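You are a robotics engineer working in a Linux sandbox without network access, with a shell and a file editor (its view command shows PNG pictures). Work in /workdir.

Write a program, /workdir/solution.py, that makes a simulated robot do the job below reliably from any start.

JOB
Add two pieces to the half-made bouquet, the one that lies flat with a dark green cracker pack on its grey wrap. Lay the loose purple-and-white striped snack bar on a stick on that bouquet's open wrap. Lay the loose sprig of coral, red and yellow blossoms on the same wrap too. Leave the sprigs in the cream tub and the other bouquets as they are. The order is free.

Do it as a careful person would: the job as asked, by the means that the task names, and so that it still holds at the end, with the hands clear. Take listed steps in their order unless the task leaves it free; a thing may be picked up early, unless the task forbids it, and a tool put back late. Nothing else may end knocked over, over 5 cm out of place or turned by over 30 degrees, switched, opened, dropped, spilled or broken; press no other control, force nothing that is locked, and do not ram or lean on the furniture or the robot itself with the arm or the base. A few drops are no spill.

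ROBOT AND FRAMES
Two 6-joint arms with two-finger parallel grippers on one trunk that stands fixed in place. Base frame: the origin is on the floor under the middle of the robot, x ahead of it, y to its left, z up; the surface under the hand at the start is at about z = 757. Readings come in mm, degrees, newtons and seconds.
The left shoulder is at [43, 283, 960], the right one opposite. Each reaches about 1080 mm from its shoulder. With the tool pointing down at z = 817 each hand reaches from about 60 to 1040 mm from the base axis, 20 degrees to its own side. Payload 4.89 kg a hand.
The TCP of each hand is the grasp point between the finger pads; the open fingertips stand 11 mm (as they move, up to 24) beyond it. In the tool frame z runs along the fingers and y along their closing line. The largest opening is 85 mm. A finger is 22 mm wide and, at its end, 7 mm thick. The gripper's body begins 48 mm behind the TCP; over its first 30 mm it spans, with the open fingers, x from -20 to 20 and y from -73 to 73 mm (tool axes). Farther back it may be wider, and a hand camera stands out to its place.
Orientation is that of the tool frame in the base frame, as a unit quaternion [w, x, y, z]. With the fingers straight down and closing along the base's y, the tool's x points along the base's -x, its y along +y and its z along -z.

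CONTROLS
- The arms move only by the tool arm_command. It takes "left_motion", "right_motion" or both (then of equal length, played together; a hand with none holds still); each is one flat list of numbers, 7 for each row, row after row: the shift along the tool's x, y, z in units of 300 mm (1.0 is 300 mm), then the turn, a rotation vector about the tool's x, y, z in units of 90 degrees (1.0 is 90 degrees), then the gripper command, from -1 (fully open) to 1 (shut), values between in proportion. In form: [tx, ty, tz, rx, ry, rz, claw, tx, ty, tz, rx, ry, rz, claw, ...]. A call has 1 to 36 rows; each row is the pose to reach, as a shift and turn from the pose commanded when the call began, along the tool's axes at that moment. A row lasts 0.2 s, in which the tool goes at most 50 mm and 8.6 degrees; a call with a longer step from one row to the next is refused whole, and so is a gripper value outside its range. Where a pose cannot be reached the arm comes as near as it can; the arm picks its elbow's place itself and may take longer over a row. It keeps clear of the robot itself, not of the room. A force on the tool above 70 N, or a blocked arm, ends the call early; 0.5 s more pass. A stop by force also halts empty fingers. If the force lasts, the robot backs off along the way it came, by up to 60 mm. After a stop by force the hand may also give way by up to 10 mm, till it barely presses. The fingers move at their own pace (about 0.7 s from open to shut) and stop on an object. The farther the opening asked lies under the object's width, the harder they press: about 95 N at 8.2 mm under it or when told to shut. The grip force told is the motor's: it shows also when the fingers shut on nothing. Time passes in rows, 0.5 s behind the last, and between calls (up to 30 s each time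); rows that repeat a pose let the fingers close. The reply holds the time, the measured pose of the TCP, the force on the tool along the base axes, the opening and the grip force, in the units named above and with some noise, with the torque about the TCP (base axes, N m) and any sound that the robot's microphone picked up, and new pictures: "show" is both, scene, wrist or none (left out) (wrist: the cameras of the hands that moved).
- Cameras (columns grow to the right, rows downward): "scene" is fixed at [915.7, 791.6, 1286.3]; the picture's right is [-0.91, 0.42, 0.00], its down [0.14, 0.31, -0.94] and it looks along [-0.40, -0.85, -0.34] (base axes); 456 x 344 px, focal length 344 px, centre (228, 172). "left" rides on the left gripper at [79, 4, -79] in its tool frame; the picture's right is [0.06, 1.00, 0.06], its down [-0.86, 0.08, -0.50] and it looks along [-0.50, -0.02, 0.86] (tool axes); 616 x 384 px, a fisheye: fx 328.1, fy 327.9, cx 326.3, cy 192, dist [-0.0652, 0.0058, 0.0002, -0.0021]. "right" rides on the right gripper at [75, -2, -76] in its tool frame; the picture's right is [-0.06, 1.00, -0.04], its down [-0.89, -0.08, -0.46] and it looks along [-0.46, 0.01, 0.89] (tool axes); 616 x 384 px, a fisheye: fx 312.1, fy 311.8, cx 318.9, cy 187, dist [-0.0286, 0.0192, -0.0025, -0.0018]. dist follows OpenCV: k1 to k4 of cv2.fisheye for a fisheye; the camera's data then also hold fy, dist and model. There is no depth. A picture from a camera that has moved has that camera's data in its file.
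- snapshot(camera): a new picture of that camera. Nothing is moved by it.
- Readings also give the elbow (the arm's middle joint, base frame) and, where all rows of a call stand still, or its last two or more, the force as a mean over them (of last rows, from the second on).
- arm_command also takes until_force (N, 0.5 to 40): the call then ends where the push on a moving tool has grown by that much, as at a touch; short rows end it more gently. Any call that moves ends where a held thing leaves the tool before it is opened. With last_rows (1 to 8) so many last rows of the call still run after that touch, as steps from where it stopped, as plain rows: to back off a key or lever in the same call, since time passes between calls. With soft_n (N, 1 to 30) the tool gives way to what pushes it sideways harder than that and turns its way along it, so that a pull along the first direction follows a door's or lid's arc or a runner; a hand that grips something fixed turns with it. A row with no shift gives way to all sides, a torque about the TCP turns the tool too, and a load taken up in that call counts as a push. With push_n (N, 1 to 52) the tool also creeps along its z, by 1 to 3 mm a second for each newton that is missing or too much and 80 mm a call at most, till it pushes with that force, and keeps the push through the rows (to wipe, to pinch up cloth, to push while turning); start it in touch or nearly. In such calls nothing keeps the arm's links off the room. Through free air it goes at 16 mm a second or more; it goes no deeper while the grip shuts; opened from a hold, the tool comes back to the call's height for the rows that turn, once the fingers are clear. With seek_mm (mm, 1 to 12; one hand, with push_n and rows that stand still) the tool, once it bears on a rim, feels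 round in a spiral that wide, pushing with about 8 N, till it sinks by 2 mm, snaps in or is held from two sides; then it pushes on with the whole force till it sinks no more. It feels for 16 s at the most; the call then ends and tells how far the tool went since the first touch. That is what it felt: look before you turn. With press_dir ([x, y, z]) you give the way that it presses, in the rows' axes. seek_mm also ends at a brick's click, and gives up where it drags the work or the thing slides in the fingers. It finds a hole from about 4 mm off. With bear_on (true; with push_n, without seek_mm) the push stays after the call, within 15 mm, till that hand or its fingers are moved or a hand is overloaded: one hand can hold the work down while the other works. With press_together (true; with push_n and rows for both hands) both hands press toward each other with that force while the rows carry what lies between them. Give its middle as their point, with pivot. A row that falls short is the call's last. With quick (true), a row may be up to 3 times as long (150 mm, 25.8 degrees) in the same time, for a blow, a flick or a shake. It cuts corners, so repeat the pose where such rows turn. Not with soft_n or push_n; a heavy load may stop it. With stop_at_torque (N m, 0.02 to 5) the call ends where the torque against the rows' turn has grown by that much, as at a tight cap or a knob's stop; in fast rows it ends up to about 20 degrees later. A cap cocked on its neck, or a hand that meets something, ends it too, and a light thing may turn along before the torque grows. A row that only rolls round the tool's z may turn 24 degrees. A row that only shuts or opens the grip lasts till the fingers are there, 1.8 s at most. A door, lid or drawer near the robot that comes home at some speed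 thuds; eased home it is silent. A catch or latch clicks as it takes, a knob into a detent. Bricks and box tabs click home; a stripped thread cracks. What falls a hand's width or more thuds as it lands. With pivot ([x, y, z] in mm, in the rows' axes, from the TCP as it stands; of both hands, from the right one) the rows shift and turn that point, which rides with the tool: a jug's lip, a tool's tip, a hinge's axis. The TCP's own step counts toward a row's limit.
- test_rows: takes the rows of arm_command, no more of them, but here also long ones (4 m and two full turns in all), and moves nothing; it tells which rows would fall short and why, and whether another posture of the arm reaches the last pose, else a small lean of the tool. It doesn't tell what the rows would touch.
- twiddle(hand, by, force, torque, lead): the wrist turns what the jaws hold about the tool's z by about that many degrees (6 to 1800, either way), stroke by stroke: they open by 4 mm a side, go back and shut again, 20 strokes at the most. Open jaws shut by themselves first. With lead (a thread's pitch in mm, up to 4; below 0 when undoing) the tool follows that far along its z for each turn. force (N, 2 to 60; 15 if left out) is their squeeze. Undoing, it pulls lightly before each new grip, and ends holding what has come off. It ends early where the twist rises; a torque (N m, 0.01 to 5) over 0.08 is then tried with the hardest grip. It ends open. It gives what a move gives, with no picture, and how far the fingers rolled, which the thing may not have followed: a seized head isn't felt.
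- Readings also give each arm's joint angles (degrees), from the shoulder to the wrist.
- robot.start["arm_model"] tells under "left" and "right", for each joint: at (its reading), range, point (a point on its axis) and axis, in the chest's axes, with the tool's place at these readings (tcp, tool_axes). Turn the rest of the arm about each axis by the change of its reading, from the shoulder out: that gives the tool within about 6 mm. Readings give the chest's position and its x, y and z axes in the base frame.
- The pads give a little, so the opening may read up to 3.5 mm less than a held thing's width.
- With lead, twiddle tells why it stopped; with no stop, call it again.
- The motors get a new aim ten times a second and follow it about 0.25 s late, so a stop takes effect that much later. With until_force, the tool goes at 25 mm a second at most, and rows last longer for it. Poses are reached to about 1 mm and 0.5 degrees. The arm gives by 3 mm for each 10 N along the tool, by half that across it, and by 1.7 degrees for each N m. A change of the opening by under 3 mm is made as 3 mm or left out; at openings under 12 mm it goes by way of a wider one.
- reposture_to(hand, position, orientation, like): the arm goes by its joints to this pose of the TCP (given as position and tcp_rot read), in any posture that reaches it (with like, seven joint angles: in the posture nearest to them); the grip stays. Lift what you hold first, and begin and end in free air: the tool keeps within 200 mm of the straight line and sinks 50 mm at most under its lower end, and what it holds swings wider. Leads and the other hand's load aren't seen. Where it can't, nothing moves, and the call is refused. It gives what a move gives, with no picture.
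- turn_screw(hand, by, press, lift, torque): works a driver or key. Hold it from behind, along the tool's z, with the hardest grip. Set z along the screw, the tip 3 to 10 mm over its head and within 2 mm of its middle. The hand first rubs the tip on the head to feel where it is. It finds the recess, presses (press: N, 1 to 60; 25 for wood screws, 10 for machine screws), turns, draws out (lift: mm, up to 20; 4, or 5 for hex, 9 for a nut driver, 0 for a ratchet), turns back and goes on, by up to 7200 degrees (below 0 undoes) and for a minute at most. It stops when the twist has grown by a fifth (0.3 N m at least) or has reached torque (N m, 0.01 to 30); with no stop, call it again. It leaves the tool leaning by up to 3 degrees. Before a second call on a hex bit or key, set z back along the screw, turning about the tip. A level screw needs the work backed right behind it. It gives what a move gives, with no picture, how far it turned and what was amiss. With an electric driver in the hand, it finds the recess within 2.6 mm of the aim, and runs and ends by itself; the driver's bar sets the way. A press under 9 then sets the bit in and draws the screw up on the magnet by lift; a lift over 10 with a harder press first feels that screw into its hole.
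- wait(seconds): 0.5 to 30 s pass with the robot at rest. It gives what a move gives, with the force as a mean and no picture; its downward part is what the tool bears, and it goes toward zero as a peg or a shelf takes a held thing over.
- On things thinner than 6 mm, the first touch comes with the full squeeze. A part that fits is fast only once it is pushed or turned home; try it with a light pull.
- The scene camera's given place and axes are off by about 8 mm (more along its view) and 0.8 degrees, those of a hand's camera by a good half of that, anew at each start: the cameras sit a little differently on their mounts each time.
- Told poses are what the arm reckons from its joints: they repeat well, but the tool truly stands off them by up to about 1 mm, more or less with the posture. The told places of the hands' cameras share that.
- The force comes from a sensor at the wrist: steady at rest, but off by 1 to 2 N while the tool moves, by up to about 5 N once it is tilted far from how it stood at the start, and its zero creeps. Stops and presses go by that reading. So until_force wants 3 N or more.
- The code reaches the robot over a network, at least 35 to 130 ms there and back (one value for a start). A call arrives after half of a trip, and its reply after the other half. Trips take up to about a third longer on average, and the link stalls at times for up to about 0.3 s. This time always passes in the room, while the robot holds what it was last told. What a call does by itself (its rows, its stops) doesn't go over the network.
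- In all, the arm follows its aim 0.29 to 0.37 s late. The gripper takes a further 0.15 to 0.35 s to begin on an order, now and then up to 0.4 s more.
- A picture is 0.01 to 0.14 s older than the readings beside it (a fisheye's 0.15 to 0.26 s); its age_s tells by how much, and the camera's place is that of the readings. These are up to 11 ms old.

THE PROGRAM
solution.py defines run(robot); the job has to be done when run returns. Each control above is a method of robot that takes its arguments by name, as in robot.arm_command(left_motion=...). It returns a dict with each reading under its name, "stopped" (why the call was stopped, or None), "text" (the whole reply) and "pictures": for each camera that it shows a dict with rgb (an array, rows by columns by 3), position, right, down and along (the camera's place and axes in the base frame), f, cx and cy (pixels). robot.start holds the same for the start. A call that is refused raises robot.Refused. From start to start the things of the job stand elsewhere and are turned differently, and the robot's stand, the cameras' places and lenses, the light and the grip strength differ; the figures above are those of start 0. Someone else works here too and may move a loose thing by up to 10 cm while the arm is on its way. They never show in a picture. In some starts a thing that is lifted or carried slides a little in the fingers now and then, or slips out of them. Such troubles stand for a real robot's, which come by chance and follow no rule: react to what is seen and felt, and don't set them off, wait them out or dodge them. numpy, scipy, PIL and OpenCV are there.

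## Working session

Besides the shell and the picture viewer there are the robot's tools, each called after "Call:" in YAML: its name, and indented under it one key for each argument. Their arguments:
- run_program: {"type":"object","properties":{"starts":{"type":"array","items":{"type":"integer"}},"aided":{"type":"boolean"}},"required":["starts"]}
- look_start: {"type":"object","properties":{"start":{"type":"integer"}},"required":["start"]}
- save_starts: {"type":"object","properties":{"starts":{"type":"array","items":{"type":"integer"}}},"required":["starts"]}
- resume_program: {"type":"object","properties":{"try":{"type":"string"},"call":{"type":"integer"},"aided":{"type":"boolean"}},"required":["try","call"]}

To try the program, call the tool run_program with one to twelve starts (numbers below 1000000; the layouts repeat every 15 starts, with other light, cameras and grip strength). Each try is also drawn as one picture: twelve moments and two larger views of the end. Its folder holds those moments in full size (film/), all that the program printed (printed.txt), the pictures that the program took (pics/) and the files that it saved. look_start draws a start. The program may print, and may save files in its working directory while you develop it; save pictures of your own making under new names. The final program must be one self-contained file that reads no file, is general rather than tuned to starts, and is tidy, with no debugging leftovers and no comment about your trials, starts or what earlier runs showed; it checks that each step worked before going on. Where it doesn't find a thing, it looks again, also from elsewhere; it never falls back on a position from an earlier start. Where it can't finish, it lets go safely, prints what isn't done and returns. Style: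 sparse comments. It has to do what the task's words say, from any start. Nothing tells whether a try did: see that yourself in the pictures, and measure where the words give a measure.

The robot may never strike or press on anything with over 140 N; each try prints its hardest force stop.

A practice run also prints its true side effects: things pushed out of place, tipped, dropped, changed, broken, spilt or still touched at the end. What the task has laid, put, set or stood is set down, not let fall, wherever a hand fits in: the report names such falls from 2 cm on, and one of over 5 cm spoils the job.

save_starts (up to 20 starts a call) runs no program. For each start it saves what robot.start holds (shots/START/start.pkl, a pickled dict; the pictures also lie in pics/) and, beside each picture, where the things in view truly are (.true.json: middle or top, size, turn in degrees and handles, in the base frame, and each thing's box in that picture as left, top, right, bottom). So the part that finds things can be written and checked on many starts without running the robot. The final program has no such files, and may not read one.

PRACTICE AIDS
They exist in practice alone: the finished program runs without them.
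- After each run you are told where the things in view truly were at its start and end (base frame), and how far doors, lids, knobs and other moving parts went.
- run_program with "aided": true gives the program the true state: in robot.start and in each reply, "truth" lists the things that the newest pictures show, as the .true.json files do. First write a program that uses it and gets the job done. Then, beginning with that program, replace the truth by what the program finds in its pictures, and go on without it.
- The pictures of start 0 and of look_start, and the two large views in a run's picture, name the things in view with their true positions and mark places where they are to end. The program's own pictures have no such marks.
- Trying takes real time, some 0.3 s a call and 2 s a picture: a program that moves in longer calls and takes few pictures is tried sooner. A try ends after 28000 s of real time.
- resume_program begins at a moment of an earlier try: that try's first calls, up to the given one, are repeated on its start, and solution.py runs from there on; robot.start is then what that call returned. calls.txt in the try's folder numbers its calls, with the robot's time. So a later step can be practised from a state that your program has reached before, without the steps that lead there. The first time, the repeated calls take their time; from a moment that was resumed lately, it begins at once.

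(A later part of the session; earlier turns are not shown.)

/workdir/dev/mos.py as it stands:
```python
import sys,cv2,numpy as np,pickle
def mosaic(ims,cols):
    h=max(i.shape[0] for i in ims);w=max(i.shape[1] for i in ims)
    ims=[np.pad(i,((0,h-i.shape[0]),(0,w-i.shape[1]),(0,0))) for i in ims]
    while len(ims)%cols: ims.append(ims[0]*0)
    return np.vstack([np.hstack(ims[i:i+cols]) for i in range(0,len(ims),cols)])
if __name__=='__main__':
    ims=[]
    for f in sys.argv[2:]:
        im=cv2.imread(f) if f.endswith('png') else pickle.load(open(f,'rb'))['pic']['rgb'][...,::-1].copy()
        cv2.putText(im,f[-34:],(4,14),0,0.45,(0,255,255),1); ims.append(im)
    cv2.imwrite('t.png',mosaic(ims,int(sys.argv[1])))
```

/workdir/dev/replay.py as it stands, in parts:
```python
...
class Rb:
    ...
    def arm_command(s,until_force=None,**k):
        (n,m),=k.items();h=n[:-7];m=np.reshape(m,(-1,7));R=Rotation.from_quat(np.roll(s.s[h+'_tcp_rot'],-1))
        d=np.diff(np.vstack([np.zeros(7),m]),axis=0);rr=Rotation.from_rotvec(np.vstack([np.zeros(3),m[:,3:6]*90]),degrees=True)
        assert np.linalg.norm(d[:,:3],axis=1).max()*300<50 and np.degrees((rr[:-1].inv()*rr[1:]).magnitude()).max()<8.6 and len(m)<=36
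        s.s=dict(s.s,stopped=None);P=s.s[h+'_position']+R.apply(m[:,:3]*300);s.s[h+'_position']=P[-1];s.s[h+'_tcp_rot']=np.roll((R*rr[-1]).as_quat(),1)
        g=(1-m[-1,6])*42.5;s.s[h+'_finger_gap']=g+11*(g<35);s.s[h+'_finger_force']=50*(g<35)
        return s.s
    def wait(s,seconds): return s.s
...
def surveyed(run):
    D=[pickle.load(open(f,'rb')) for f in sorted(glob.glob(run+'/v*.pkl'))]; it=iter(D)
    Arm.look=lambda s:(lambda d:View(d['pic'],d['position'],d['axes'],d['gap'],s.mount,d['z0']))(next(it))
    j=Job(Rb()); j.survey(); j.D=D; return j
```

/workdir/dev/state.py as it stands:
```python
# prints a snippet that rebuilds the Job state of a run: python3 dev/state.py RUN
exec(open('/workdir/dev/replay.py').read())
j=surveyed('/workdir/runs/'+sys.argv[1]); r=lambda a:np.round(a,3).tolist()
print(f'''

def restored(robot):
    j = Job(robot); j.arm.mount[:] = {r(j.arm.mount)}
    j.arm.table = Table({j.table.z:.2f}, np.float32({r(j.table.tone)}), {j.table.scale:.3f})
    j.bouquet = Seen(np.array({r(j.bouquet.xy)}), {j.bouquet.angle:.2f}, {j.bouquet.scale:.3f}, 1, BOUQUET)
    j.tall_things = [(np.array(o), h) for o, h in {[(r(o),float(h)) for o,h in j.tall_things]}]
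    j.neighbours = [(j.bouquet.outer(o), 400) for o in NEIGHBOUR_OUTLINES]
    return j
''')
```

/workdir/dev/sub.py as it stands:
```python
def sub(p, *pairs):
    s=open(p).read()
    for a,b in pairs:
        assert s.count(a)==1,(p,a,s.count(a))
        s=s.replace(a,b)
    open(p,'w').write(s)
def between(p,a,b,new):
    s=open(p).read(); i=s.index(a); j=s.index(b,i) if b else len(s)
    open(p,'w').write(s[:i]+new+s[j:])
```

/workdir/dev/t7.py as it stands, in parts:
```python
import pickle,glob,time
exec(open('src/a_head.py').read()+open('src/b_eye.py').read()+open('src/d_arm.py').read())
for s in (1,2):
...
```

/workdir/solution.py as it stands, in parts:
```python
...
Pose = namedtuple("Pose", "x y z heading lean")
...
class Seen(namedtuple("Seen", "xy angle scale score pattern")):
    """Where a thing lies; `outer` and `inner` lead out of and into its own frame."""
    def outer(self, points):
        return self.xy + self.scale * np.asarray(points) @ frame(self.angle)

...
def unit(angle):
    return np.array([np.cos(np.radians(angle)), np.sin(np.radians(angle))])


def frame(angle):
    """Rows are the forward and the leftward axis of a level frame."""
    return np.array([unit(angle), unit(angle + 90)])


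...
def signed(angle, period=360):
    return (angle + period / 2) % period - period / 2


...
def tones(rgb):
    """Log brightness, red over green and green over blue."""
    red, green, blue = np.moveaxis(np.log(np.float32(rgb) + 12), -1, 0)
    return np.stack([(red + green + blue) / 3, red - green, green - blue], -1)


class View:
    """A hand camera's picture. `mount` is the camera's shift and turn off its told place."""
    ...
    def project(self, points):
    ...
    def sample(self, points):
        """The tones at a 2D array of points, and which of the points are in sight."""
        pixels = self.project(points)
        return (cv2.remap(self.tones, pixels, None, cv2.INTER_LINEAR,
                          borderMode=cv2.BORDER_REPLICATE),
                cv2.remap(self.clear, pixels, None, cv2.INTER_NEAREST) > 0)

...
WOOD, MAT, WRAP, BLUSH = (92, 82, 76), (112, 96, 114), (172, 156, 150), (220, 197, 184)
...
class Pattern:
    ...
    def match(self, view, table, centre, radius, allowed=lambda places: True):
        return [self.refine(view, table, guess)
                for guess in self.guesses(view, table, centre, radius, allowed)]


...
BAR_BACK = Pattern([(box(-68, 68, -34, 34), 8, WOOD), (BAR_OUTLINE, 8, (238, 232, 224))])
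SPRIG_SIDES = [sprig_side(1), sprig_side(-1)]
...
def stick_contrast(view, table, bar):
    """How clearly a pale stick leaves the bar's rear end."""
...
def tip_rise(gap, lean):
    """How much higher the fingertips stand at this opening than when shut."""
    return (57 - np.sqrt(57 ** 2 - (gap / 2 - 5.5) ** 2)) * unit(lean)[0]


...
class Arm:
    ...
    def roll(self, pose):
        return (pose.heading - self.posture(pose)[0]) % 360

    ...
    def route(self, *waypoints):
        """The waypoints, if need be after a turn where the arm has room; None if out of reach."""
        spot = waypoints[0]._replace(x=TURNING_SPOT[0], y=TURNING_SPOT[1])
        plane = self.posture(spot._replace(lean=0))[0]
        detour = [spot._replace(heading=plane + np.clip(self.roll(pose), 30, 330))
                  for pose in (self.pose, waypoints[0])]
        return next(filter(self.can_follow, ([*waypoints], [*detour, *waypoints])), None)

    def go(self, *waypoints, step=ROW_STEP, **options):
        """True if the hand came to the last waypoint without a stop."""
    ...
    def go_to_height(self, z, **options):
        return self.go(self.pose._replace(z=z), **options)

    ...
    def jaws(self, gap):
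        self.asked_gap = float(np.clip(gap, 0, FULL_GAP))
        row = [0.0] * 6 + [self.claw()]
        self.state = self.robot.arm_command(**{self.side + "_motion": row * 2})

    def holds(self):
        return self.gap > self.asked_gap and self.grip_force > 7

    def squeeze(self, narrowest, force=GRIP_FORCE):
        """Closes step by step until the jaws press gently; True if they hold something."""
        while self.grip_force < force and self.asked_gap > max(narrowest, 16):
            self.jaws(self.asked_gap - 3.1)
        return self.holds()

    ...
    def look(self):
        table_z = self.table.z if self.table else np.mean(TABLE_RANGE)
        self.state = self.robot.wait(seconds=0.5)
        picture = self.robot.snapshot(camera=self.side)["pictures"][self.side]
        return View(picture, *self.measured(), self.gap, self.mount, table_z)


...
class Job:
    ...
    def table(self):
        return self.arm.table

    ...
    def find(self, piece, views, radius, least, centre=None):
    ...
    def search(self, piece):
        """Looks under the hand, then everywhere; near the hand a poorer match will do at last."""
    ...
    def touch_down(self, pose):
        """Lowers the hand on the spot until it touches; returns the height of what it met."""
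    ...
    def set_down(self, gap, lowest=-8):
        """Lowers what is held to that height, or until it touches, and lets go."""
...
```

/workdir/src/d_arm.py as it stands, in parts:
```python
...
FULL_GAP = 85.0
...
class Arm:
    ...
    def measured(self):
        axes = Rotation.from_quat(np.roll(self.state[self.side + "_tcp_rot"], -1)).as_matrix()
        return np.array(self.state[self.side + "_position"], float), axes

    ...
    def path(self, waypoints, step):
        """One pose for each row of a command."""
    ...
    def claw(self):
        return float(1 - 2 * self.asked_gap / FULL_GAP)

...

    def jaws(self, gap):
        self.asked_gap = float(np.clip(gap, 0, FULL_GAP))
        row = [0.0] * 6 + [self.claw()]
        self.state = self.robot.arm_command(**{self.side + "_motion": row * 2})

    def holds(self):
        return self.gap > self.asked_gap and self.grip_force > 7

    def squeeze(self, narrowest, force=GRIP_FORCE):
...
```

```bash
cd /workdir && ls runs/031_start2003/*.pkl | xargs -n1 basename | tr '\n' ' '; ls runs/031_start2002/*.pkl | head -18| xargs -n1 basename | tr '\n' ' '; python3 dev/mos.py 2 runs/031_start2003/v16_*.pkl runs/031_start2003/v*_inspect.pkl runs/031_start2002/v1[34]_*.pkl
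```

```text
v01_look_round.pkl v02_look_round.pkl v03_look_round.pkl v04_look_round.pkl v05_look_round.pkl v06_look_round.pkl v07_look_round.pkl v08_look_round.pkl v09_look_round.pkl v10_look_round.pkl v11_aim.pkl v12_grip.pkl v13_search.pkl v14_aim.pkl v15_grip.pkl v16_search.pkl v17_search.pkl v18_search.pkl v19_search.pkl v20_search.pkl v21_search.pkl v22_aim.pkl v23_grip.pkl v24_search.pkl v25_aim.pkl v26_grip.pkl v27_bring.pkl v28_inspect.pkl v29_search.pkl v30_search.pkl v31_search.pkl v32_search.pkl v33_search.pkl v34_search.pkl v35_search.pkl v36_search.pkl v37_search.pkl v38_search.pkl v39_search.pkl v40_search.pkl v01_look_round.pkl v02_look_round.pkl v03_look_round.pkl v04_look_round.pkl v05_look_round.pkl v06_aim.pkl v07_grip.pkl v08_bring.pkl v09_inspect.pkl v10_aim.pkl v11_grip.pkl v12_search.pkl v13_aim.pkl v14_grip.pkl v15_search.pkl v16_aim.pkl v17_grip.pkl v18_aim.pkl 
```

View /workdir/t.png

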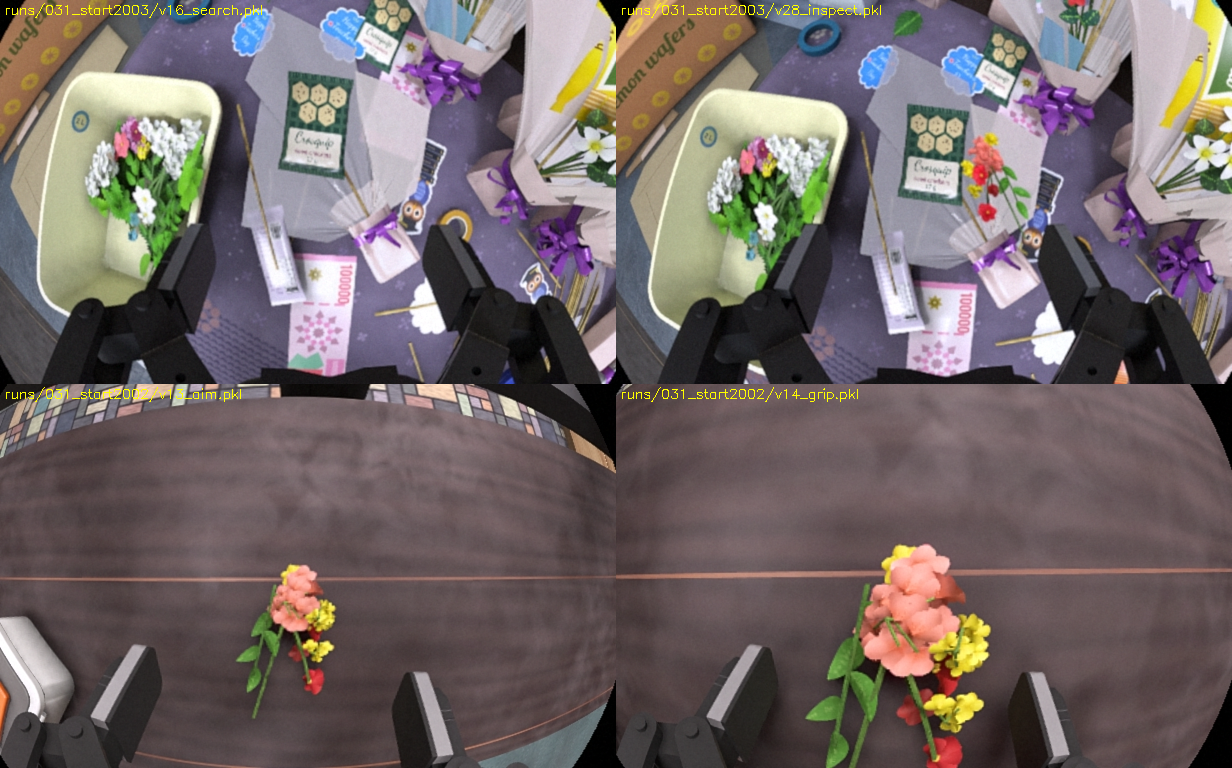

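```bash
cd /workdir && python3 dev/state.py 031_start2002 > dev/st2002.py; grep -n snapshot runs/031_start2002/calls.txt | sed -n 12,14p
cat > dev/x2.py <<'E'

def trial(robot, job, plan):
    arm, p = job.arm, job.sprig; S = job.table.scale; n = [0]
    def show(tag):
        s = robot.snapshot(camera="right"); t = [t for t in s["truth"] if t["name"].startswith("coral")]
        pose = arm.pose
        if tag == "up": cv2.imwrite("x%d.png" % n[0], s["pictures"]["right"]["rgb"][..., ::-1]); n[0] += 1
        out = "g%.1f %dN" % (arm.gap / S, arm.grip_force)
        if t:
            t = t[0]; rel = frame(pose.heading) @ (np.array(t["centre"][:2]) - pose[:2]) / S
            out += " (%d %d %d y%d t%d)" % (*rel, t["centre"][2] - pose.z, signed(t["yaw"] - pose.heading), t["tilt"])
        print(out, end=" | ")
    for at, force, up in plan:
        arm.asked_gap = 85; job.search(p)
        pose = Pose(*p.seen.outer((at, 0)), job.table.z, p.seen.angle, 30)
        arm.go(*arm.route(pose._replace(z=pose.z + 60)))
        job.find(p, [arm.look()], 100, 0.5, pose[:2])
        pose = Pose(*p.seen.outer((at, 0)), job.table.z, p.seen.angle, 30)
        floor = job.touch_down(pose)
        arm.go_to_height(floor - tip_rise(24 * S, 30) + up)
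        print(at, force, up, "side", SPRIG_SIDES.index(p.seen.pattern), "%.2f" % p.seen.score, end=" ")
        if force > 60: arm.jaws(13)
        else: arm.jaws(30 * S); arm.squeeze(14, force)
        show("shut")
        arm.go_to_height(floor + 20, step=15); show("up"); here = arm.pose
        if arm.holds():
            arm.go(here._replace(y=here.y + 140, heading=here.heading + 30), here); arm.state = robot.wait(seconds=4); show("")
        print()
        if arm.holds(): job.set_down(77)
        else: arm.jaws(70)
        p.seen = None
E
cat > dev/x1.py <<'E'

def run(robot):
    trial(robot, restored(robot), [(8, 20, 1), (18, 20, 1), (26, 20, 1), (32, 20, 1), (38, 20, 1), (32, 40, 1), (26, 90, 1), (18, 90, 1), (8, 40, 1), (8, 90, 1), (-4, 20, 1), (-14, 20, 1)])
E
cat src/*.py dev/st2002.py dev/x2.py dev/x1.py > solution.py
```

```text
83:83 121.9 s snapshot
87:87 124.8 s snapshot
95:95 137.8 s snapshot
```

Call:
resume_program:
  try: "031_start2002"
  call: 87
  aided: true

```text
start 2002: the program ran to its end; ended at 508 s after 293 calls; force stops 2, the hardest at 341 N; side effects: none; picture: runs/032_start2002/film.png
truly, at the start (base frame, mm): coconut bar on a stick middle [356.0, 330.0, 758.0], turned 155.0 degrees; half-made bouquet middle [996.0, 8.0, 773.0], turned -24.0 degrees; coral blossom sprig middle [382.0, 54.0, 765.0], turned 37.0 degrees; orange carrying handle middle [540.0, -288.0, 821.0], turned to -0.0 degrees (shut 0.0, open 95.0); craft case lid middle [534.0, -297.0, 810.0], turned to -0.0 degrees (shut 0.0, open 112.0); craft case middle [533.0, -298.0, 777.0], turned -35.0 degrees; orange clasp middle [502.0, -342.0, 794.0], turned to -0.0 degrees (shut 0.0, open 80.0); beige film offcut middle [658.0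, -222.0, 751.0], its own corners [[648.0, -209.0, 751.0], [654.0, -239.0, 751.0], [668.0, -236.0, 751.0], [661.0, -206.0, 751.0]], 100% lying open; card trimming middle [667.0, -196.0, 752.0], turned 71.0 degrees; pink film offcut middle [664.0, -255.0, 751.0], its own corners [[657.0, -248.0, 751.0], [661.0, -265.0, 751.0], [671.0, -262.0, 751.0], [668.0, -245.0, 751.0]], 100% lying open; card trimming middle [686.0, -182.0, 753.0], turned 36.0 degrees; card trimming middle [697.0, -206.0, 753.0], turned -47.0 degrees; card trimming middle [690.0, -236.0, 753.0], turned 0.0 degrees; green film offcut middle [699.0, -213.0, 751.0], its own corners [[679.0, -195.0, 752.0], [692.0, -238.0, 751.0], [719.0, -231.0, 753.0], [705.0, -187.0, 751.0]], 100% lying open; cream film offcut middle [666.0, -295.0, 751.0], its own corners [[656.0, -281.0, 751.0], [667.0, -312.0, 751.0], [676.0, -309.0, 751.0], [664.0, -278.0, 751.0]], 100% lying open; card trimming middle [683.0, -283.0, 753.0], turned -11.0 degrees
truly, at the end (base frame, mm): coconut bar on a stick middle [1038.0, 41.0, 774.0], turned 117.0 degrees; half-made bouquet middle [996.0, 8.0, 773.0], turned -24.0 degrees; coral blossom sprig middle [504.0, 35.0, 764.0], turned 35.0 degrees; cream flower tub middle [821.0, 129.0, 797.0], turned -66.0 degrees; white blossom sprig middle [812.0, 161.0, 790.0], turned 57.0 degrees; card trimming middle [667.0, -196.0, 752.0], turned 71.0 degrees; card trimming middle [686.0, -182.0, 753.0], turned 36.0 degrees; lobed leaf sprig middle [834.0, 84.0, 800.0], turned 24.0 degrees; long foliage bunch middle [832.0, 102.0, 772.0], turned -67.0 degrees; beige film offcut middle [658.0, -222.0, 751.0], its own corners [[648.0, -209.0, 751.0], [654.0, -239.0, 751.0], [668.0, -236.0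, 751.0], [661.0, -206.0, 751.0]], 100% lying open; card trimming middle [697.0, -206.0, 753.0], turned -47.0 degrees; green film offcut middle [699.0, -213.0, 751.0], its own corners [[679.0, -195.0, 752.0], [692.0, -238.0, 751.0], [719.0, -231.0, 753.0], [705.0, -187.0, 751.0]], 100% lying open; card trimming middle [684.0, -221.0, 753.0], turned -16.0 degrees; orange carrying handle middle [540.0, -288.0, 821.0], turned to -0.0 degrees (shut 0.0, open 95.0); craft case lid middle [534.0, -297.0, 810.0], turned to -0.0 degrees (shut 0.0, open 112.0); lilac blossom sprig middle [859.0, 154.0, 804.0], turned -56.0 degrees
truly, parts that move: orange carrying handle turns from 0 (shut) to 95 (open) degrees: -0 at the start, -0 to -0 on the way, -0 at the end; craft case lid turns from 0 (shut) to 112 (open) degrees: -0 at the start, -0 to -0 on the way, -0 at the end; orange clasp turns from 0 (shut) to 80 (open) degrees: -0 at the start, -0 to -0 on the way, -0 at the end
8 20 1 side 1 0.78 g29.6 22N (-4 0 -3 y-164 t170) | g28.5 17N (-3 0 -4 y-165 t170) | g24.0 0N (-4 7 -5 y-174 t165) | 
18 20 1 side 1 0.75 g38.2 28N (-18 -1 7 y-170 t164) | g28.9 3N (-19 -4 4 y-168 t161) | 
26 20 1 side 1 0.78 g46.9 27N (-27 1 6 y-163 t174) | g29.6 3N (-29 -7 0 y-158 t161) | 
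32 20 1 side 1 0.75 g28.5 26N (-35 -6 4 y-162 t159) | g27.8 24N (-34 -5 5 y-161 t157) | g27.8 23N (-35 -5 3 y-162 t157) | 
38 20 1 side 1 0.73 g28.2 21N (-42 0 4 y-173 t176) | g23.2 10N (-43 -3 0 y-172 t164) | g23.2 9N (-43 -4 -1 y-172 t164) | 
32 40 1 side 1 0.72 g30.0 25N (-35 -4 3 y-159 t161) | g28.5 28N (-34 -6 3 y-157 t157) | g27.0 28N (-34 -6 6 y-159 t153) | 
26 90 1 side 1 0.75 g36.0 29N (-30 -1 7 y-168 t174) | g28.9 28N (-29 -4 1 y-163 t161) | g26.7 28N (-29 -2 8 y-171 t148) | 
18 90 1 side 1 0.75 g34.2 29N (-19 0 4 y-164 t173) | g31.8 30N (-19 -1 3 y-163 t176) | g29.6 29N (-22 0 -2 y-164 t156) | 
8 40 1 side 1 0.78 g38.6 28N (-9 6 4 y-167 t160) | g30.7 25N (-7 2 -5 y-164 t175) | g16.1 8N (-7 3 -9 y-171 t170) | 
8 90 1 side 1 0.78 g40.6 29N (-8 7 9 y-165 t152) | g33.1 30N (-8 3 -2 y-165 t172) | g12.8 0N (-23 -5 2 y-162 t124) | 
-4 20 1 side 1 0.74 g36.0 22N (6 3 7 y-176 t145) | g33.8 10N (5 5 7 y-177 t139) | g29.6 0N (-9 -1 18 y174 t95) | 
-14 20 1 side 0 0.91 g25.9 28N (13 -10 20 y162 t95) | g25.6 27N (16 -8 17 y164 t95) | g24.7 24N (17 -6 18 y169 t96) |
```

```bash
cd /workdir && grep -i -n "stop" runs/032_start2002/calls.txt | cut -c1-200 | grep -v -i "touch" | head; python3 - <<'E'
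import sys; sys.path.insert(0,'dev')
from sub import *
sub('src/d_arm.py',("""    def jaws(self, gap):
        self.asked_gap = float(np.clip(gap, 0, FULL_GAP))
        row = [0.0] * 6 + [self.claw()]
        self.state = self.robot.arm_command(**{self.side + "_motion": row * 2})
""","""    def jaws(self, gap):
        \"\"\"The fingers grow longer as they close; the hand rises by as much.\"\"\"
        pose, before = self.pose, self.asked_gap
        self.asked_gap = float(np.clip(gap, 0, FULL_GAP))
        rise = max(tip_rise(before, pose.lean) - tip_rise(self.asked_gap, pose.lean), 0)
        row = [*map(float, rise * self.measured()[1][2] / 300), 0.0, 0.0, 0.0, self.claw()]
        self.state = self.robot.arm_command(**{self.side + "_motion": row * 2})
"""))
sub('dev/x2.py',("""        arm.go_to_height(floor - tip_rise(24 * S, 30) + up)
""","""        arm.go_to_height(arm.pose.z + up)
"""),("""        if force > 60: arm.jaws(13)
        else: arm.jaws(30 * S); arm.squeeze(14, force)
""","""        arm.jaws(66 * S); log = []
        while arm.grip_force < force and arm.asked_gap > 16:
            arm.jaws(arm.asked_gap - 3.1); fz = arm.state["right_wrist_force"][2]
            if arm.grip_force > 3 or abs(fz) > 3: log.append("%d:%d/%d" % (arm.gap, arm.grip_force, fz))
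            if abs(fz) > 25: break
        print(*log[-5:], end=" ")
"""),("""job.set_down(77)""","""job.set_down(85)"""))
E
cat > dev/x1.py <<'E'

def run(robot):
    trial(robot, restored(robot), [(8, 15, 1), (18, 15, 1), (26, 15, 1), (32, 15, 1), (38, 15, 1), (0, 15, 1), (-8, 15, 1), (-14, 15, 1), (-22, 15, 1), (8, 15, 1), (0, 15, 1), (18, 15, 1), (26, 15, 1), (-14, 15, 1)])
E
cat src/*.py dev/st2002.py dev/x2.py dev/x1.py > solution.py
```

```text
(no output)
```

Call:
resume_program:
  try: "031_start2002"
  call: 87
  aided: true

```text
start 2002: the program ran to its end; ended at 532 s after 321 calls; force stops 0; side effects: none; picture: runs/033_start2002/film.png
truly, at the start (base frame, mm): coconut bar on a stick middle [356.0, 330.0, 758.0], turned 155.0 degrees; half-made bouquet middle [996.0, 8.0, 773.0], turned -24.0 degrees; coral blossom sprig middle [382.0, 54.0, 765.0], turned 37.0 degrees; orange carrying handle middle [540.0, -288.0, 821.0], turned to -0.0 degrees (shut 0.0, open 95.0); craft case lid middle [534.0, -297.0, 810.0], turned to -0.0 degrees (shut 0.0, open 112.0); craft case middle [533.0, -298.0, 777.0], turned -35.0 degrees; orange clasp middle [502.0, -342.0, 794.0], turned to -0.0 degrees (shut 0.0, open 80.0); beige film offcut middle [658.0, -222.0, 751.0], its own corners [[648.0, -209.0, 751.0], [654.0, -239.0, 751.0], [668.0, -236.0, 751.0], [661.0, -206.0, 751.0]], 100% lying open; card trimming middle [667.0, -196.0, 752.0], turned 71.0 degrees; pink film offcut middle [664.0, -255.0, 751.0], its own corners [[657.0, -248.0, 751.0], [661.0, -265.0, 751.0], [671.0, -262.0, 751.0], [668.0, -245.0, 751.0]], 100% lying open; card trimming middle [686.0, -182.0, 753.0], turned 36.0 degrees; card trimming middle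 [697.0, -206.0, 753.0], turned -47.0 degrees; card trimming middle [690.0, -236.0, 753.0], turned 0.0 degrees; green film offcut middle [699.0, -213.0, 751.0], its own corners [[679.0, -195.0, 752.0], [692.0, -238.0, 751.0], [719.0, -231.0, 753.0], [705.0, -187.0, 751.0]], 100% lying open; cream film offcut middle [666.0, -295.0, 751.0], its own corners [[656.0, -281.0, 751.0], [667.0, -312.0, 751.0], [676.0, -309.0, 751.0], [664.0, -278.0, 751.0]], 100% lying open; card trimming middle [683.0, -283.0, 753.0], turned -11.0 degrees
truly, at the end (base frame, mm): coconut bar on a stick middle [1038.0, 41.0, 774.0], turned 117.0 degrees; half-made bouquet middle [996.0, 8.0, 773.0], turned -24.0 degrees; coral blossom sprig middle [423.0, -79.0, 761.0], turned 32.0 degrees; orange carrying handle middle [540.0, -288.0, 821.0], turned to -0.0 degrees (shut 0.0, open 95.0); craft case lid middle [534.0, -297.0, 810.0], turned to -0.0 degrees (shut 0.0, open 112.0); craft case middle [533.0, -298.0, 777.0], turned -35.0 degrees; beige film offcut middle [658.0, -222.0, 751.0], its own corners [[648.0, -209.0, 751.0], [654.0, -239.0, 751.0], [668.0, -236.0, 751.0], [661.0, -206.0, 751.0]], 100% lying open; card trimming middle [686.0, -182.0, 753.0], turned 36.0 degrees; pink film offcut middle [664.0, -255.0, 751.0], its own corners [[657.0, -248.0, 751.0], [661.0, -265.0, 751.0], [671.0, -262.0, 751.0], [668.0, -245.0, 751.0]], 100% lying open; card trimming middle [697.0, -206.0, 753.0], turned -47.0 degrees; green film offcut middle [699.0, -213.0, 751.0], its own corners [[679.0, -195.0, 752.0], [692.0, -238.0, 751.0], [719.0, -231.0, 753.0], [705.0, -187.0, 751.0]], 100% lying open; card trimming middle [690.0, -236.0, 753.0], turned 0.0 degrees; card trimming middle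 [678.0, -258.0, 753.0], turned -18.0 degrees; cream film offcut middle [666.0, -295.0, 751.0], its own corners [[656.0, -281.0, 751.0], [667.0, -312.0, 751.0], [676.0, -309.0, 751.0], [664.0, -278.0, 751.0]], 100% lying open; card trimming middle [683.0, -283.0, 753.0], turned -11.0 degrees; card trimming middle [705.0, -272.0, 755.0], turned 4.0 degrees
truly, parts that move: orange carrying handle turns from 0 (shut) to 95 (open) degrees: -0 at the start, -0 to -0 on the way, -0 at the end; craft case lid turns from 0 (shut) to 112 (open) degrees: -0 at the start, -0 to -0 on the way, -0 at the end; orange clasp turns from 0 (shut) to 80 (open) degrees: -0 at the start, -0 to -0 on the way, -0 at the end
8 15 1 side 1 0.77 57:4/5 55:9/9 53:10/14 51:16/20 g51.8 16N (-5 0 6 y-170 t170) | g45.7 0N (-6 6 0 y-173 t157) | 
18 15 1 side 1 0.76 46:11/9 44:13/14 38:3/9 37:13/10 37:23/9 g38.2 23N (-16 3 9 y-171 t162) | g31.5 0N (-15 1 -2 y-170 t172) | 
26 15 1 side 1 0.77 48:7/5 47:15/9 g48.4 15N (-27 4 10 y-167 t175) | g43.1 0N (-26 3 4 y-165 t167) | 
32 15 1 side 1 0.75 48:4/5 46:12/11 44:14/17 41:15/21 g42.0 15N (-31 4 5 y-165 t172) | g36.4 0N (-31 0 4 y-163 t164) | 
38 15 1 side 1 0.73 45:5/6 42:10/11 41:13/14 29:5/3 29:15/6 g29.6 15N (-42 6 10 y-176 t168) | g24.7 2N (-42 -2 0 y-171 t172) | 
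0 15 1 side 1 0.76 60:7/6 58:13/11 57:14/14 52:9/12 52:17/11 g53.2 17N (0 -4 10 y-170 t170) | g44.6 1N (0 7 -3 y-173 t159) | 
-8 15 1 side 1 0.75 63:2/4 62:12/5 57:6/10 54:5/13 54:15/12 g54.8 15N (9 -1 8 y-171 t170) | g49.2 0N (11 3 -4 y-172 t165) | 
-14 15 1 side 1 0.74 63:3/3 63:14/6 61:18/11 g62.3 18N (17 -3 10 y-172 t171) | g55.2 1N (18 -2 -7 y-173 t177) | 
-22 15 1 side 1 0.76 59:15/7 g60.4 15N (27 0 11 y-170 t170) | g55.2 0N (27 2 -8 y-167 t171) | 
8 15 1 side 1 0.76 50:12/17 45:7/10 44:14/13 40:11/22 39:17/20 g40.2 17N (-9 -2 8 y-167 t157) | g34.2 0N (-8 -3 -3 y-164 t174) | 
0 15 1 side 1 0.75 61:6/4 59:13/10 58:18/14 g58.9 18N (1 -2 8 y-171 t170) | g51.8 0N (1 2 -6 y-175 t173) | 
18 15 1 side 1 0.75 53:2/5 51:5/8 48:3/8 47:15/11 g48.4 15N (-17 3 8 y-170 t163) | g53.7 1N (-16 3 -4 y-170 t162) | 
26 15 1 side 1 0.74 45:10/8 43:12/13 38:7/4 37:13/5 37:18/10 g37.9 18N (-28 0 9 y-168 t174) | g30.7 0N (-29 -4 0 y-163 t166) | 
-14 15 1 side 1 0.74 63:3/3 63:15/6 g64.2 15N (15 -3 12 y-171 t170) | g58.5 0N (16 -3 -9 y-171 t172) |
```

```bash
cd /workdir && python3 - <<'E'
import sys; sys.path.insert(0,'dev')
from sub import *
s=open('dev/x2.py').read()
s=s.replace("for at, force, up in plan:","for at, turn, up, final in plan:").replace("p.seen.angle, 30)","p.seen.angle + turn, 30)").replace("print(at, force, up,","print(at, turn, up, final,")
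s=s.replace("arm.jaws(66 * S); log = []","arm.jaws(final * S + 3.1 * 8); log = []").replace("while arm.grip_force < force and arm.asked_gap > 16:","for _ in range(8):").replace("if abs(fz) > 25: break","if abs(fz) > 40: break").replace("log[-5:]","log[-4:]")
s=s.replace("here.heading + 30","here.heading + (30 if arm.roll(here) < 180 else -30)")
open('dev/x2.py','w').write(s)
E
cat > dev/x1.py <<'E'

def run(robot):
    trial(robot, restored(robot), [(32, 0, 1, 21), (32, 0, 5, 21), (32, 0, 8, 21), (36, 0, 4, 21), (28, 0, 5, 21), (32, -15, 4, 21), (32, 15, 4, 21), (32, -30, 4, 21), (32, 30, 4, 21), (32, -45, 4, 21), (20, -60, 1, 25), (20, 60, 1, 25), (32, 190, 4, 21), (28, 180, 4, 21), (24, 180, 4, 21)])
E
cat src/*.py dev/st2002.py dev/x2.py dev/x1.py > solution.py; python3 dev/mos.py 2 runs/032_start2002/x[0356].png
```

```text
(no output)
```

Call:
resume_program:
  try: "031_start2002"
  call: 87
  aided: true

```text
start 2002: the program ran to its end; ended at 738 s after 453 calls; force stops 0; side effects: none; picture: runs/034_start2002/film.png
truly, at the start (base frame, mm): coconut bar on a stick middle [356.0, 330.0, 758.0], turned 155.0 degrees; half-made bouquet middle [996.0, 8.0, 773.0], turned -24.0 degrees; coral blossom sprig middle [382.0, 54.0, 765.0], turned 37.0 degrees; orange carrying handle middle [540.0, -288.0, 821.0], turned to -0.0 degrees (shut 0.0, open 95.0); craft case lid middle [534.0, -297.0, 810.0], turned to -0.0 degrees (shut 0.0, open 112.0); craft case middle [533.0, -298.0, 777.0], turned -35.0 degrees; orange clasp middle [502.0, -342.0, 794.0], turned to -0.0 degrees (shut 0.0, open 80.0); beige film offcut middle [658.0, -222.0, 751.0], its own corners [[648.0, -209.0, 751.0], [654.0, -239.0, 751.0], [668.0,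 -236.0, 751.0], [661.0, -206.0, 751.0]], 100% lying open; card trimming middle [667.0, -196.0, 752.0], turned 71.0 degrees; pink film offcut middle [664.0, -255.0, 751.0], its own corners [[657.0, -248.0, 751.0], [661.0, -265.0, 751.0], [671.0, -262.0, 751.0], [668.0, -245.0, 751.0]], 100% lying open; card trimming middle [686.0, -182.0, 753.0], turned 36.0 degrees; card trimming middle [697.0, -206.0, 753.0], turned -47.0 degrees; card trimming middle [690.0, -236.0, 753.0], turned 0.0 degrees; green film offcut middle [699.0, -213.0, 751.0], its own corners [[679.0, -195.0, 752.0], [692.0, -238.0, 751.0], [719.0, -231.0, 753.0], [705.0, -187.0, 751.0]], 100% lying open; cream film offcut middle [666.0, -295.0, 751.0], its own corners [[656.0, -281.0, 751.0], [667.0, -312.0, 751.0], [676.0, -309.0, 751.0], [664.0, -278.0, 751.0]], 100% lying open; card trimming middle [683.0, -283.0, 753.0], turned -11.0 degrees
truly, at the end (base frame, mm): coconut bar on a stick middle [1038.0, 41.0, 774.0], turned 117.0 degrees; half-made bouquet middle [996.0, 8.0, 773.0], turned -24.0 degrees; coral blossom sprig middle [527.0, 101.0, 761.0], turned 117.0 degrees; cream flower tub middle [821.0, 129.0, 797.0], turned -66.0 degrees; white blossom sprig middle [812.0, 161.0, 790.0], turned 57.0 degrees; lobed leaf sprig middle [834.0, 84.0, 800.0], turned 24.0 degrees; card trimming middle [686.0, -182.0, 753.0], turned 36.0 degrees; long foliage bunch middle [832.0, 102.0, 772.0], turned -67.0 degrees; beige film offcut middle [658.0, -222.0, 751.0], its own corners [[648.0, -209.0, 751.0], [654.0, -239.0, 751.0], [668.0, -236.0, 751.0], [661.0, -206.0, 751.0]], 100% lying open; card trimming middle [697.0, -206.0, 753.0], turned -47.0 degrees; short foliage bunch middle [842.0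, 173.0, 767.0], turned -67.0 degrees; green film offcut middle [699.0, -213.0, 751.0], its own corners [[679.0, -195.0, 752.0], [692.0, -238.0, 751.0], [719.0, -231.0, 753.0], [705.0, -187.0, 751.0]], 100% lying open; lilac blossom sprig middle [859.0, 154.0, 804.0], turned -56.0 degrees; jasmine sprig middle [868.0, 104.0, 812.0], turned 24.0 degrees; orange carrying handle middle [540.0, -288.0, 821.0], turned to -0.0 degrees (shut 0.0, open 95.0); card trimming middle [690.0, -236.0, 753.0], turned 0.0 degrees
truly, parts that move: orange carrying handle turns from 0 (shut) to 95 (open) degrees: -0 at the start, -0 to -0 on the way, -0 at the end; craft case lid turns from 0 (shut) to 112 (open) degrees: -0 at the start, -0 to -0 on the way, -0 at the end; orange clasp turns from 0 (shut) to 80 (open) degrees: -0 at the start, -0 to -0 on the way, -0 at the end
32 0 1 21 side 1 0.74 32:10/16 32:16/15 31:26/19 31:25/21 g31.5 25N (-33 0 7 y-166 t167) | g27.0 20N (-32 -3 6 y-161 t157) | g27.0 19N (-33 -4 6 y-161 t157) | 
32 0 5 21 side 1 0.74 32:9/12 32:16/13 30:23/20 25:17/27 g26.3 17N (-34 -6 0 y-162 t167) | g26.3 16N (-33 -6 0 y-161 t166) | g21.8 5N (-38 -11 -3 y-158 t175) | 
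32 0 8 21 side 1 0.74 31:5/5 30:10/9 26:8/16 23:9/20 g24.0 9N (-37 -3 -1 y-170 t173) | g23.2 7N (-37 -3 -1 y-170 t171) | g20.3 0N (-52 -67 -3 y-98 t170) | 
36 0 4 21 side 1 0.74 32:9/19 28:5/10 28:14/12 26:18/15 g26.7 18N (-38 2 5 y-169 t164) | g24.0 11N (-39 1 4 y-167 t160) | g21.8 5N (-40 1 1 y-167 t163) | 
28 0 5 21 side 1 0.75 33:10/11 30:12/18 28:14/21 27:23/21 g28.2 23N (-30 -5 1 y-161 t161) | g28.2 23N (-30 -5 1 y-161 t161) | g19.5 0N (-60 9 -2 y-165 t171) | 
32 -15 4 21 side 1 0.74 35:21/28 31:17/30 27:13/29 27:22/30 g28.2 22N (-26 -14 10 y-131 t130) | g27.0 22N (-26 -15 11 y-131 t130) | g20.3 0N (-62 21 2 y-178 t170) | 
32 15 4 21 side 1 0.77 35:16/2 35:29/3 35:28/3 35:28/4 g35.6 28N (-31 10 7 y170 t168) | g28.9 29N (-31 8 -3 y170 t172) | g28.9 28N (-31 9 -3 y170 t172) | 
32 -30 4 21 side 1 0.70 33:12/18 33:23/15 33:29/15 33:29/16 g34.2 29N (-33 -12 5 y-132 t146) | g34.2 29N (-33 -13 5 y-131 t146) | g34.2 28N (-33 -13 6 y-132 t145) | 
32 30 4 21 side 1 0.80 35:17/6 31:14/15 31:29/16 31:28/16 g31.8 28N (-34 13 1 y163 t174) | g31.1 28N (-33 13 0 y162 t173) | g31.1 27N (-34 13 0 y162 t173) | 
32 -45 4 21 side 1 0.65 36:1/8 33:2/8 24:0/3 20:0/3 g21.0 0N (-28 -10 -17 y-128 t169) | g21.0 0N (-30 -10 -31 y-128 t170) | 
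20 -60 1 25 side 1 0.68 34:2/10 31:3/9 28:2/9 25:3/9 g25.9 3N (-8 6 -10 y-109 t170) | g25.2 0N (-8 7 -24 y-109 t170) | 
20 60 1 25 side 1 0.81 46:5/5 41:3/3 g24.7 1N (-23 28 -10 y149 t167) | g24.4 0N (-24 27 -21 y150 t170) | 
32 190 4 21 side 1 0.76 38:5/6 28:4/5 28:13/6 24:11/13 g24.4 11N (44 -4 1 y-1 t177) | g24.4 11N (45 -3 0 y-1 t178) | g24.4 11N (45 -3 1 y0 t178) | 
28 180 4 21 side 1 0.78 31:7/12 28:5/15 26:9/16 25:15/17 g26.3 15N (36 6 1 y16 t172) | g26.3 16N (36 6 1 y16 t172) | g24.7 13N (36 2 4 y11 t161) | 
24 180 4 21 side 1 0.78 31:5/10 28:6/12 28:17/12 28:29/12 g28.9 29N (32 4 2 y12 t167) | g28.9 28N (32 4 2 y12 t166) | g28.5 27N (33 3 2 y11 t165) |
```

```bash
cd /workdir && sed -i 's/log\[-4:\]/log[-2:]/' dev/x2.py && cat > dev/x1.py <<'E'

def run(robot):
    trial(robot, restored(robot), [(28, 0, 1, 19), (28, 12, 1, 19), (32, 12, 1, 19), (36, 12, 1, 19), (24, 22, 1, 19), (28, 22, 1, 19), (32, 22, 1, 19), (36, 22, 1, 19), (32, 32, 1, 19), (20, 180, 1, 19), (26, 180, 1, 19), (20, 192, 1, 19), (26, 192, 1, 19), (31, 192, 1, 19), (22, 202, 1, 19), (27, 202, 1, 19), (32, 202, 1, 19), (27, 212, 1, 19)])
E
cat src/*.py dev/st2002.py dev/x2.py dev/x1.py > solution.py
cat > dev/t17.py <<'E'
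exec(open('/workdir/dev/replay.py').read())
j=surveyed('/workdir/runs/031_start2003')
V=[View(d['pic'],d['position'],d['axes'],d['gap'],j.arm.mount,j.table.z) for d in j.D]
c=np.array([821,-92])+47*unit(39+180)
for k in (15,16,17,18,27):
    v=V[k]
    for f in BAR_BACK.match(v,j.table,c,200):
        print(k,np.int32(f.xy-c),int(f.angle),'%.2f'%f.score,'%.2f'%(f.scale/j.table.scale),np.round([stick_contrast(v,j.table,f._replace(angle=f.angle+a)) for a in (0,180)],2))
s=Seen(c,219,j.table.scale,0,None); a,b=np.meshgrid(np.arange(-180,90,.25),np.arange(50,-50,-.25))
ims=[cv2.remap(V[k].picture['rgb'][...,::-1],V[k].project(np.dstack([s.outer(np.dstack([a,b])),np.full(a.shape,j.table.z+10)])),None,cv2.INTER_CUBIC) for k in (15,16)]
cv2.imwrite('t.png',np.vstack(ims))
v=V[15]
for bb in range(-24,25,4):
    pts=np.dstack([s.outer(np.array([[(aa,bb) for aa in range(-50,51,5)]])),np.full((1,21),j.table.z+10)])
    t=v.sample(pts)[0][0]-j.table.tone+tones(WOOD); 
    def rgb(t): g=t[0]-(t[1]-t[2])/3; return np.int32(np.exp([g+t[1],g,g-t[2]])-12)
    print(bb,rgb(t[2:9].mean(0)),rgb(t[13:19].mean(0)))
E
python3 dev/t17.py
```

```text
15 [10  8] 38 0.79 0.94 [0.04 0.01]
15 [-3 -2] 37 0.81 0.94 [0.03 0.01]
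15 [ 95 165] 283 0.76 1.04 [0.01 0.  ]
16 [   4 -177] 241 0.79 0.98 [0.01 0.1 ]
16 [ 86 177] 285 0.80 0.99 [0.01 0.01]
16 [ 96 130] 279 0.77 0.97 [0.01 0.01]
17 [25 18] 31 0.80 1.00 [0.1  0.01]
17 [ 61 -71] 82 0.59 1.03 [ 0.1  -0.01]
17 [-50  61] 0 0.77 0.95 [-0.    0.07]
18 [117 -14] 108 0.72 0.97 [0.1 0. ]
18 [166 -46] 330 0.62 0.96 [0.   0.06]
18 [  21 -183] -9 0.70 1.00 [0.01 0.02]
27 [-16 -70] 205 0.81 0.97 [0.01 0.1 ]
27 [-5 -3] 38 0.82 0.93 [0.02 0.01]
27 [8 7] 218 0.78 0.94 [0.01 0.02]
-24 [92 80 91] [93 80 93]
-20 [106  93 103] [100  86  98]
-16 [164 148 156] [155 138 149]
-12 [218 198 203] [235 213 218]
-8 [231 210 211] [270 248 242]
-4 [217 194 185] [276 255 242]
0 [201 180 165] [274 253 239]
4 [201 184 180] [264 246 234]
8 [195 180 180] [246 230 223]
12 [211 194 196] [227 212 208]
16 [198 180 184] [195 178 180]
20 [156 141 142] [139 124 127]
24 [147 133 133] [126 114 112]
```

Call:
resume_program:
  try: "031_start2002"
  call: 87
  aided: true

```text
start 2002: the program ran to its end; ended at 891 s after 578 calls; force stops 0; side effects: none; picture: runs/035_start2002/film.png
truly, at the start (base frame, mm): coconut bar on a stick middle [356.0, 330.0, 758.0], turned 155.0 degrees; half-made bouquet middle [996.0, 8.0, 773.0], turned -24.0 degrees; coral blossom sprig middle [382.0, 54.0, 765.0], turned 37.0 degrees; orange carrying handle middle [540.0, -288.0, 821.0], turned to -0.0 degrees (shut 0.0, open 95.0); craft case lid middle [534.0, -297.0, 810.0], turned to -0.0 degrees (shut 0.0, open 112.0); craft case middle [533.0, -298.0, 777.0], turned -35.0 degrees; orange clasp middle [502.0, -342.0, 794.0], turned to -0.0 degrees (shut 0.0, open 80.0); beige film offcut middle [658.0, -222.0, 751.0], its own corners [[648.0, -209.0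, 751.0], [654.0, -239.0, 751.0], [668.0, -236.0, 751.0], [661.0, -206.0, 751.0]], 100% lying open; card trimming middle [667.0, -196.0, 752.0], turned 71.0 degrees; pink film offcut middle [664.0, -255.0, 751.0], its own corners [[657.0, -248.0, 751.0], [661.0, -265.0, 751.0], [671.0, -262.0, 751.0], [668.0, -245.0, 751.0]], 100% lying open; card trimming middle [686.0, -182.0, 753.0], turned 36.0 degrees; card trimming middle [697.0, -206.0, 753.0], turned -47.0 degrees; card trimming middle [690.0, -236.0, 753.0], turned 0.0 degrees; green film offcut middle [699.0, -213.0, 751.0], its own corners [[679.0, -195.0, 752.0], [692.0, -238.0, 751.0], [719.0, -231.0, 753.0], [705.0, -187.0, 751.0]], 100% lying open; cream film offcut middle [666.0, -295.0, 751.0], its own corners [[656.0, -281.0, 751.0], [667.0, -312.0, 751.0], [676.0, -309.0, 751.0], [664.0, -278.0, 751.0]], 100% lying open; card trimming middle [683.0, -283.0, 753.0], turned -11.0 degrees
truly, at the end (base frame, mm): coconut bar on a stick middle [1038.0, 41.0, 774.0], turned 117.0 degrees; half-made bouquet middle [996.0, 8.0, 773.0], turned -24.0 degrees; coral blossom sprig middle [399.0, 69.0, 761.0], turned -164.0 degrees; card trimming middle [686.0, -182.0, 753.0], turned 36.0 degrees; beige film offcut middle [658.0, -222.0, 751.0], its own corners [[648.0, -209.0, 751.0], [654.0, -239.0, 751.0], [668.0, -236.0, 751.0], [661.0, -206.0, 751.0]], 100% lying open; orange carrying handle middle [540.0, -288.0, 821.0], turned to -0.0 degrees (shut 0.0, open 95.0); craft case lid middle [534.0, -297.0, 810.0], turned to -0.0 degrees (shut 0.0, open 112.0); craft case middle [533.0, -298.0, 777.0], turned -35.0 degrees; card trimming middle [697.0, -206.0, 753.0], turned -47.0 degrees; green film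 offcut middle [699.0, -213.0, 751.0], its own corners [[679.0, -195.0, 752.0], [692.0, -238.0, 751.0], [719.0, -231.0, 753.0], [705.0, -187.0, 751.0]], 100% lying open; white blossom sprig middle [812.0, 161.0, 790.0], turned 57.0 degrees; cream flower tub middle [821.0, 129.0, 797.0], turned -66.0 degrees; pink film offcut middle [664.0, -255.0, 751.0], its own corners [[657.0, -248.0, 751.0], [661.0, -265.0, 751.0], [671.0, -262.0, 751.0], [668.0, -245.0, 751.0]], 100% lying open; lobed leaf sprig middle [834.0, 84.0, 800.0], turned 24.0 degrees; card trimming middle [690.0, -236.0, 753.0], turned 0.0 degrees; long foliage bunch middle [832.0, 102.0, 772.0], turned -67.0 degrees
truly, parts that move: orange carrying handle turns from 0 (shut) to 95 (open) degrees: -0 at the start, -0 to -0 on the way, -0 at the end; craft case lid turns from 0 (shut) to 112 (open) degrees: -0 at the start, -0 to -0 on the way, -0 at the end; orange clasp turns from 0 (shut) to 80 (open) degrees: -0 at the start, -0 to -0 on the way, -0 at the end
28 0 1 19 side 1 0.74 31:27/20 31:27/20 g31.8 27N (-28 0 3 y-169 t171) | g30.7 29N (-28 0 2 y-168 t167) | g30.0 26N (-28 0 1 y-169 t167) | 
28 12 1 19 side 1 0.75 35:28/11 35:27/11 g36.0 27N (-27 6 8 y177 t170) | g28.5 27N (-28 2 0 y178 t170) | g28.2 26N (-28 2 0 y178 t167) | 
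32 12 1 19 side 1 0.74 29:29/23 29:28/23 g30.0 28N (-33 7 3 y172 t171) | g29.6 28N (-33 4 0 y171 t171) | g28.5 25N (-34 3 0 y173 t166) | 
36 12 1 19 side 1 0.74 27:17/24 27:29/23 g28.2 29N (-37 3 3 y175 t165) | g28.2 28N (-38 2 0 y174 t164) | g28.2 29N (-39 2 0 y173 t165) | 
24 22 1 19 side 1 0.78 36:27/8 36:28/8 g36.8 28N (-27 7 9 y173 t162) | g29.6 28N (-29 5 1 y175 t178) | g29.6 27N (-30 5 1 y175 t174) | 
28 22 1 19 side 1 0.79 35:28/1 35:28/1 g36.0 28N (-31 12 13 y164 t157) | g36.0 29N (-31 12 13 y164 t157) | g30.4 29N (-34 8 -3 y172 t173) | 
32 22 1 19 side 1 0.78 35:28/3 35:28/3 g36.4 28N (-34 12 11 y167 t170) | g31.8 29N (-33 12 2 y167 t174) | g31.8 29N (-34 12 2 y167 t174) | 
36 22 1 19 side 1 0.77 35:29/6 35:29/6 g36.0 29N (-33 13 8 y165 t174) | g30.7 28N (-33 13 0 y163 t171) | g30.7 28N (-33 14 0 y164 t171) | 
32 32 1 19 side 1 0.78 33:29/16 33:29/16 g34.2 29N (-33 12 4 y165 t176) | g33.4 26N (-33 12 3 y164 t177) | g33.1 29N (-33 12 2 y164 t176) | 
20 180 1 19 side 1 0.76 32:25/17 32:25/17 g33.4 25N (24 -1 4 y6 t175) | g28.2 27N (26 -1 2 y7 t167) | g27.8 26N (26 -2 0 y5 t167) | 
26 180 1 19 side 1 0.77 27:17/22 27:28/23 g28.2 28N (33 0 3 y12 t168) | g28.2 29N (33 0 3 y11 t167) | g28.2 28N (32 0 2 y12 t167) | 
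20 192 1 19 side 1 0.77 37:25/6 36:24/8 g37.1 24N (22 -7 9 y-5 t163) | g29.3 26N (23 -5 2 y-1 t165) | g29.3 26N (23 -5 1 y-1 t166) | 
26 192 1 19 side 1 0.75 34:28/8 34:28/8 g34.9 28N (31 -4 7 y-4 t173) | g29.3 27N (32 -3 2 y-2 t170) | g27.0 27N (32 -2 -1 y-1 t163) | 
31 192 1 19 side 1 0.72 34:29/4 34:29/4 g35.3 29N (38 -7 10 y-7 t170) | g31.1 29N (40 -4 1 y-5 t174) | g31.1 28N (39 -5 1 y-5 t174) | 
22 202 1 19 side 1 0.73 39:27/6 39:27/6 g40.2 27N (28 -12 11 y-19 t165) | g25.2 0N (33 -10 -2 y4 t153) | 
27 202 1 19 side 1 0.76 38:29/1 38:28/1 g38.6 28N (28 -13 12 y-14 t160) | g38.6 29N (28 -13 12 y-14 t160) | g21.4 0N (33 -19 -9 y0 t172) | 
32 202 1 19 side 1 0.74 34:29/3 34:28/3 g34.5 28N (33 -12 10 y-10 t167) | g34.5 28N (34 -9 5 y-7 t166) | g19.2 0N (34 -62 -9 y-15 t170) | 
27 212 1 19 side 1 0.70 32:28/3 32:28/3 g33.1 28N (32 -13 6 y-12 t165) | g18.1 0N (37 -4 -6 y0 t179) |
```

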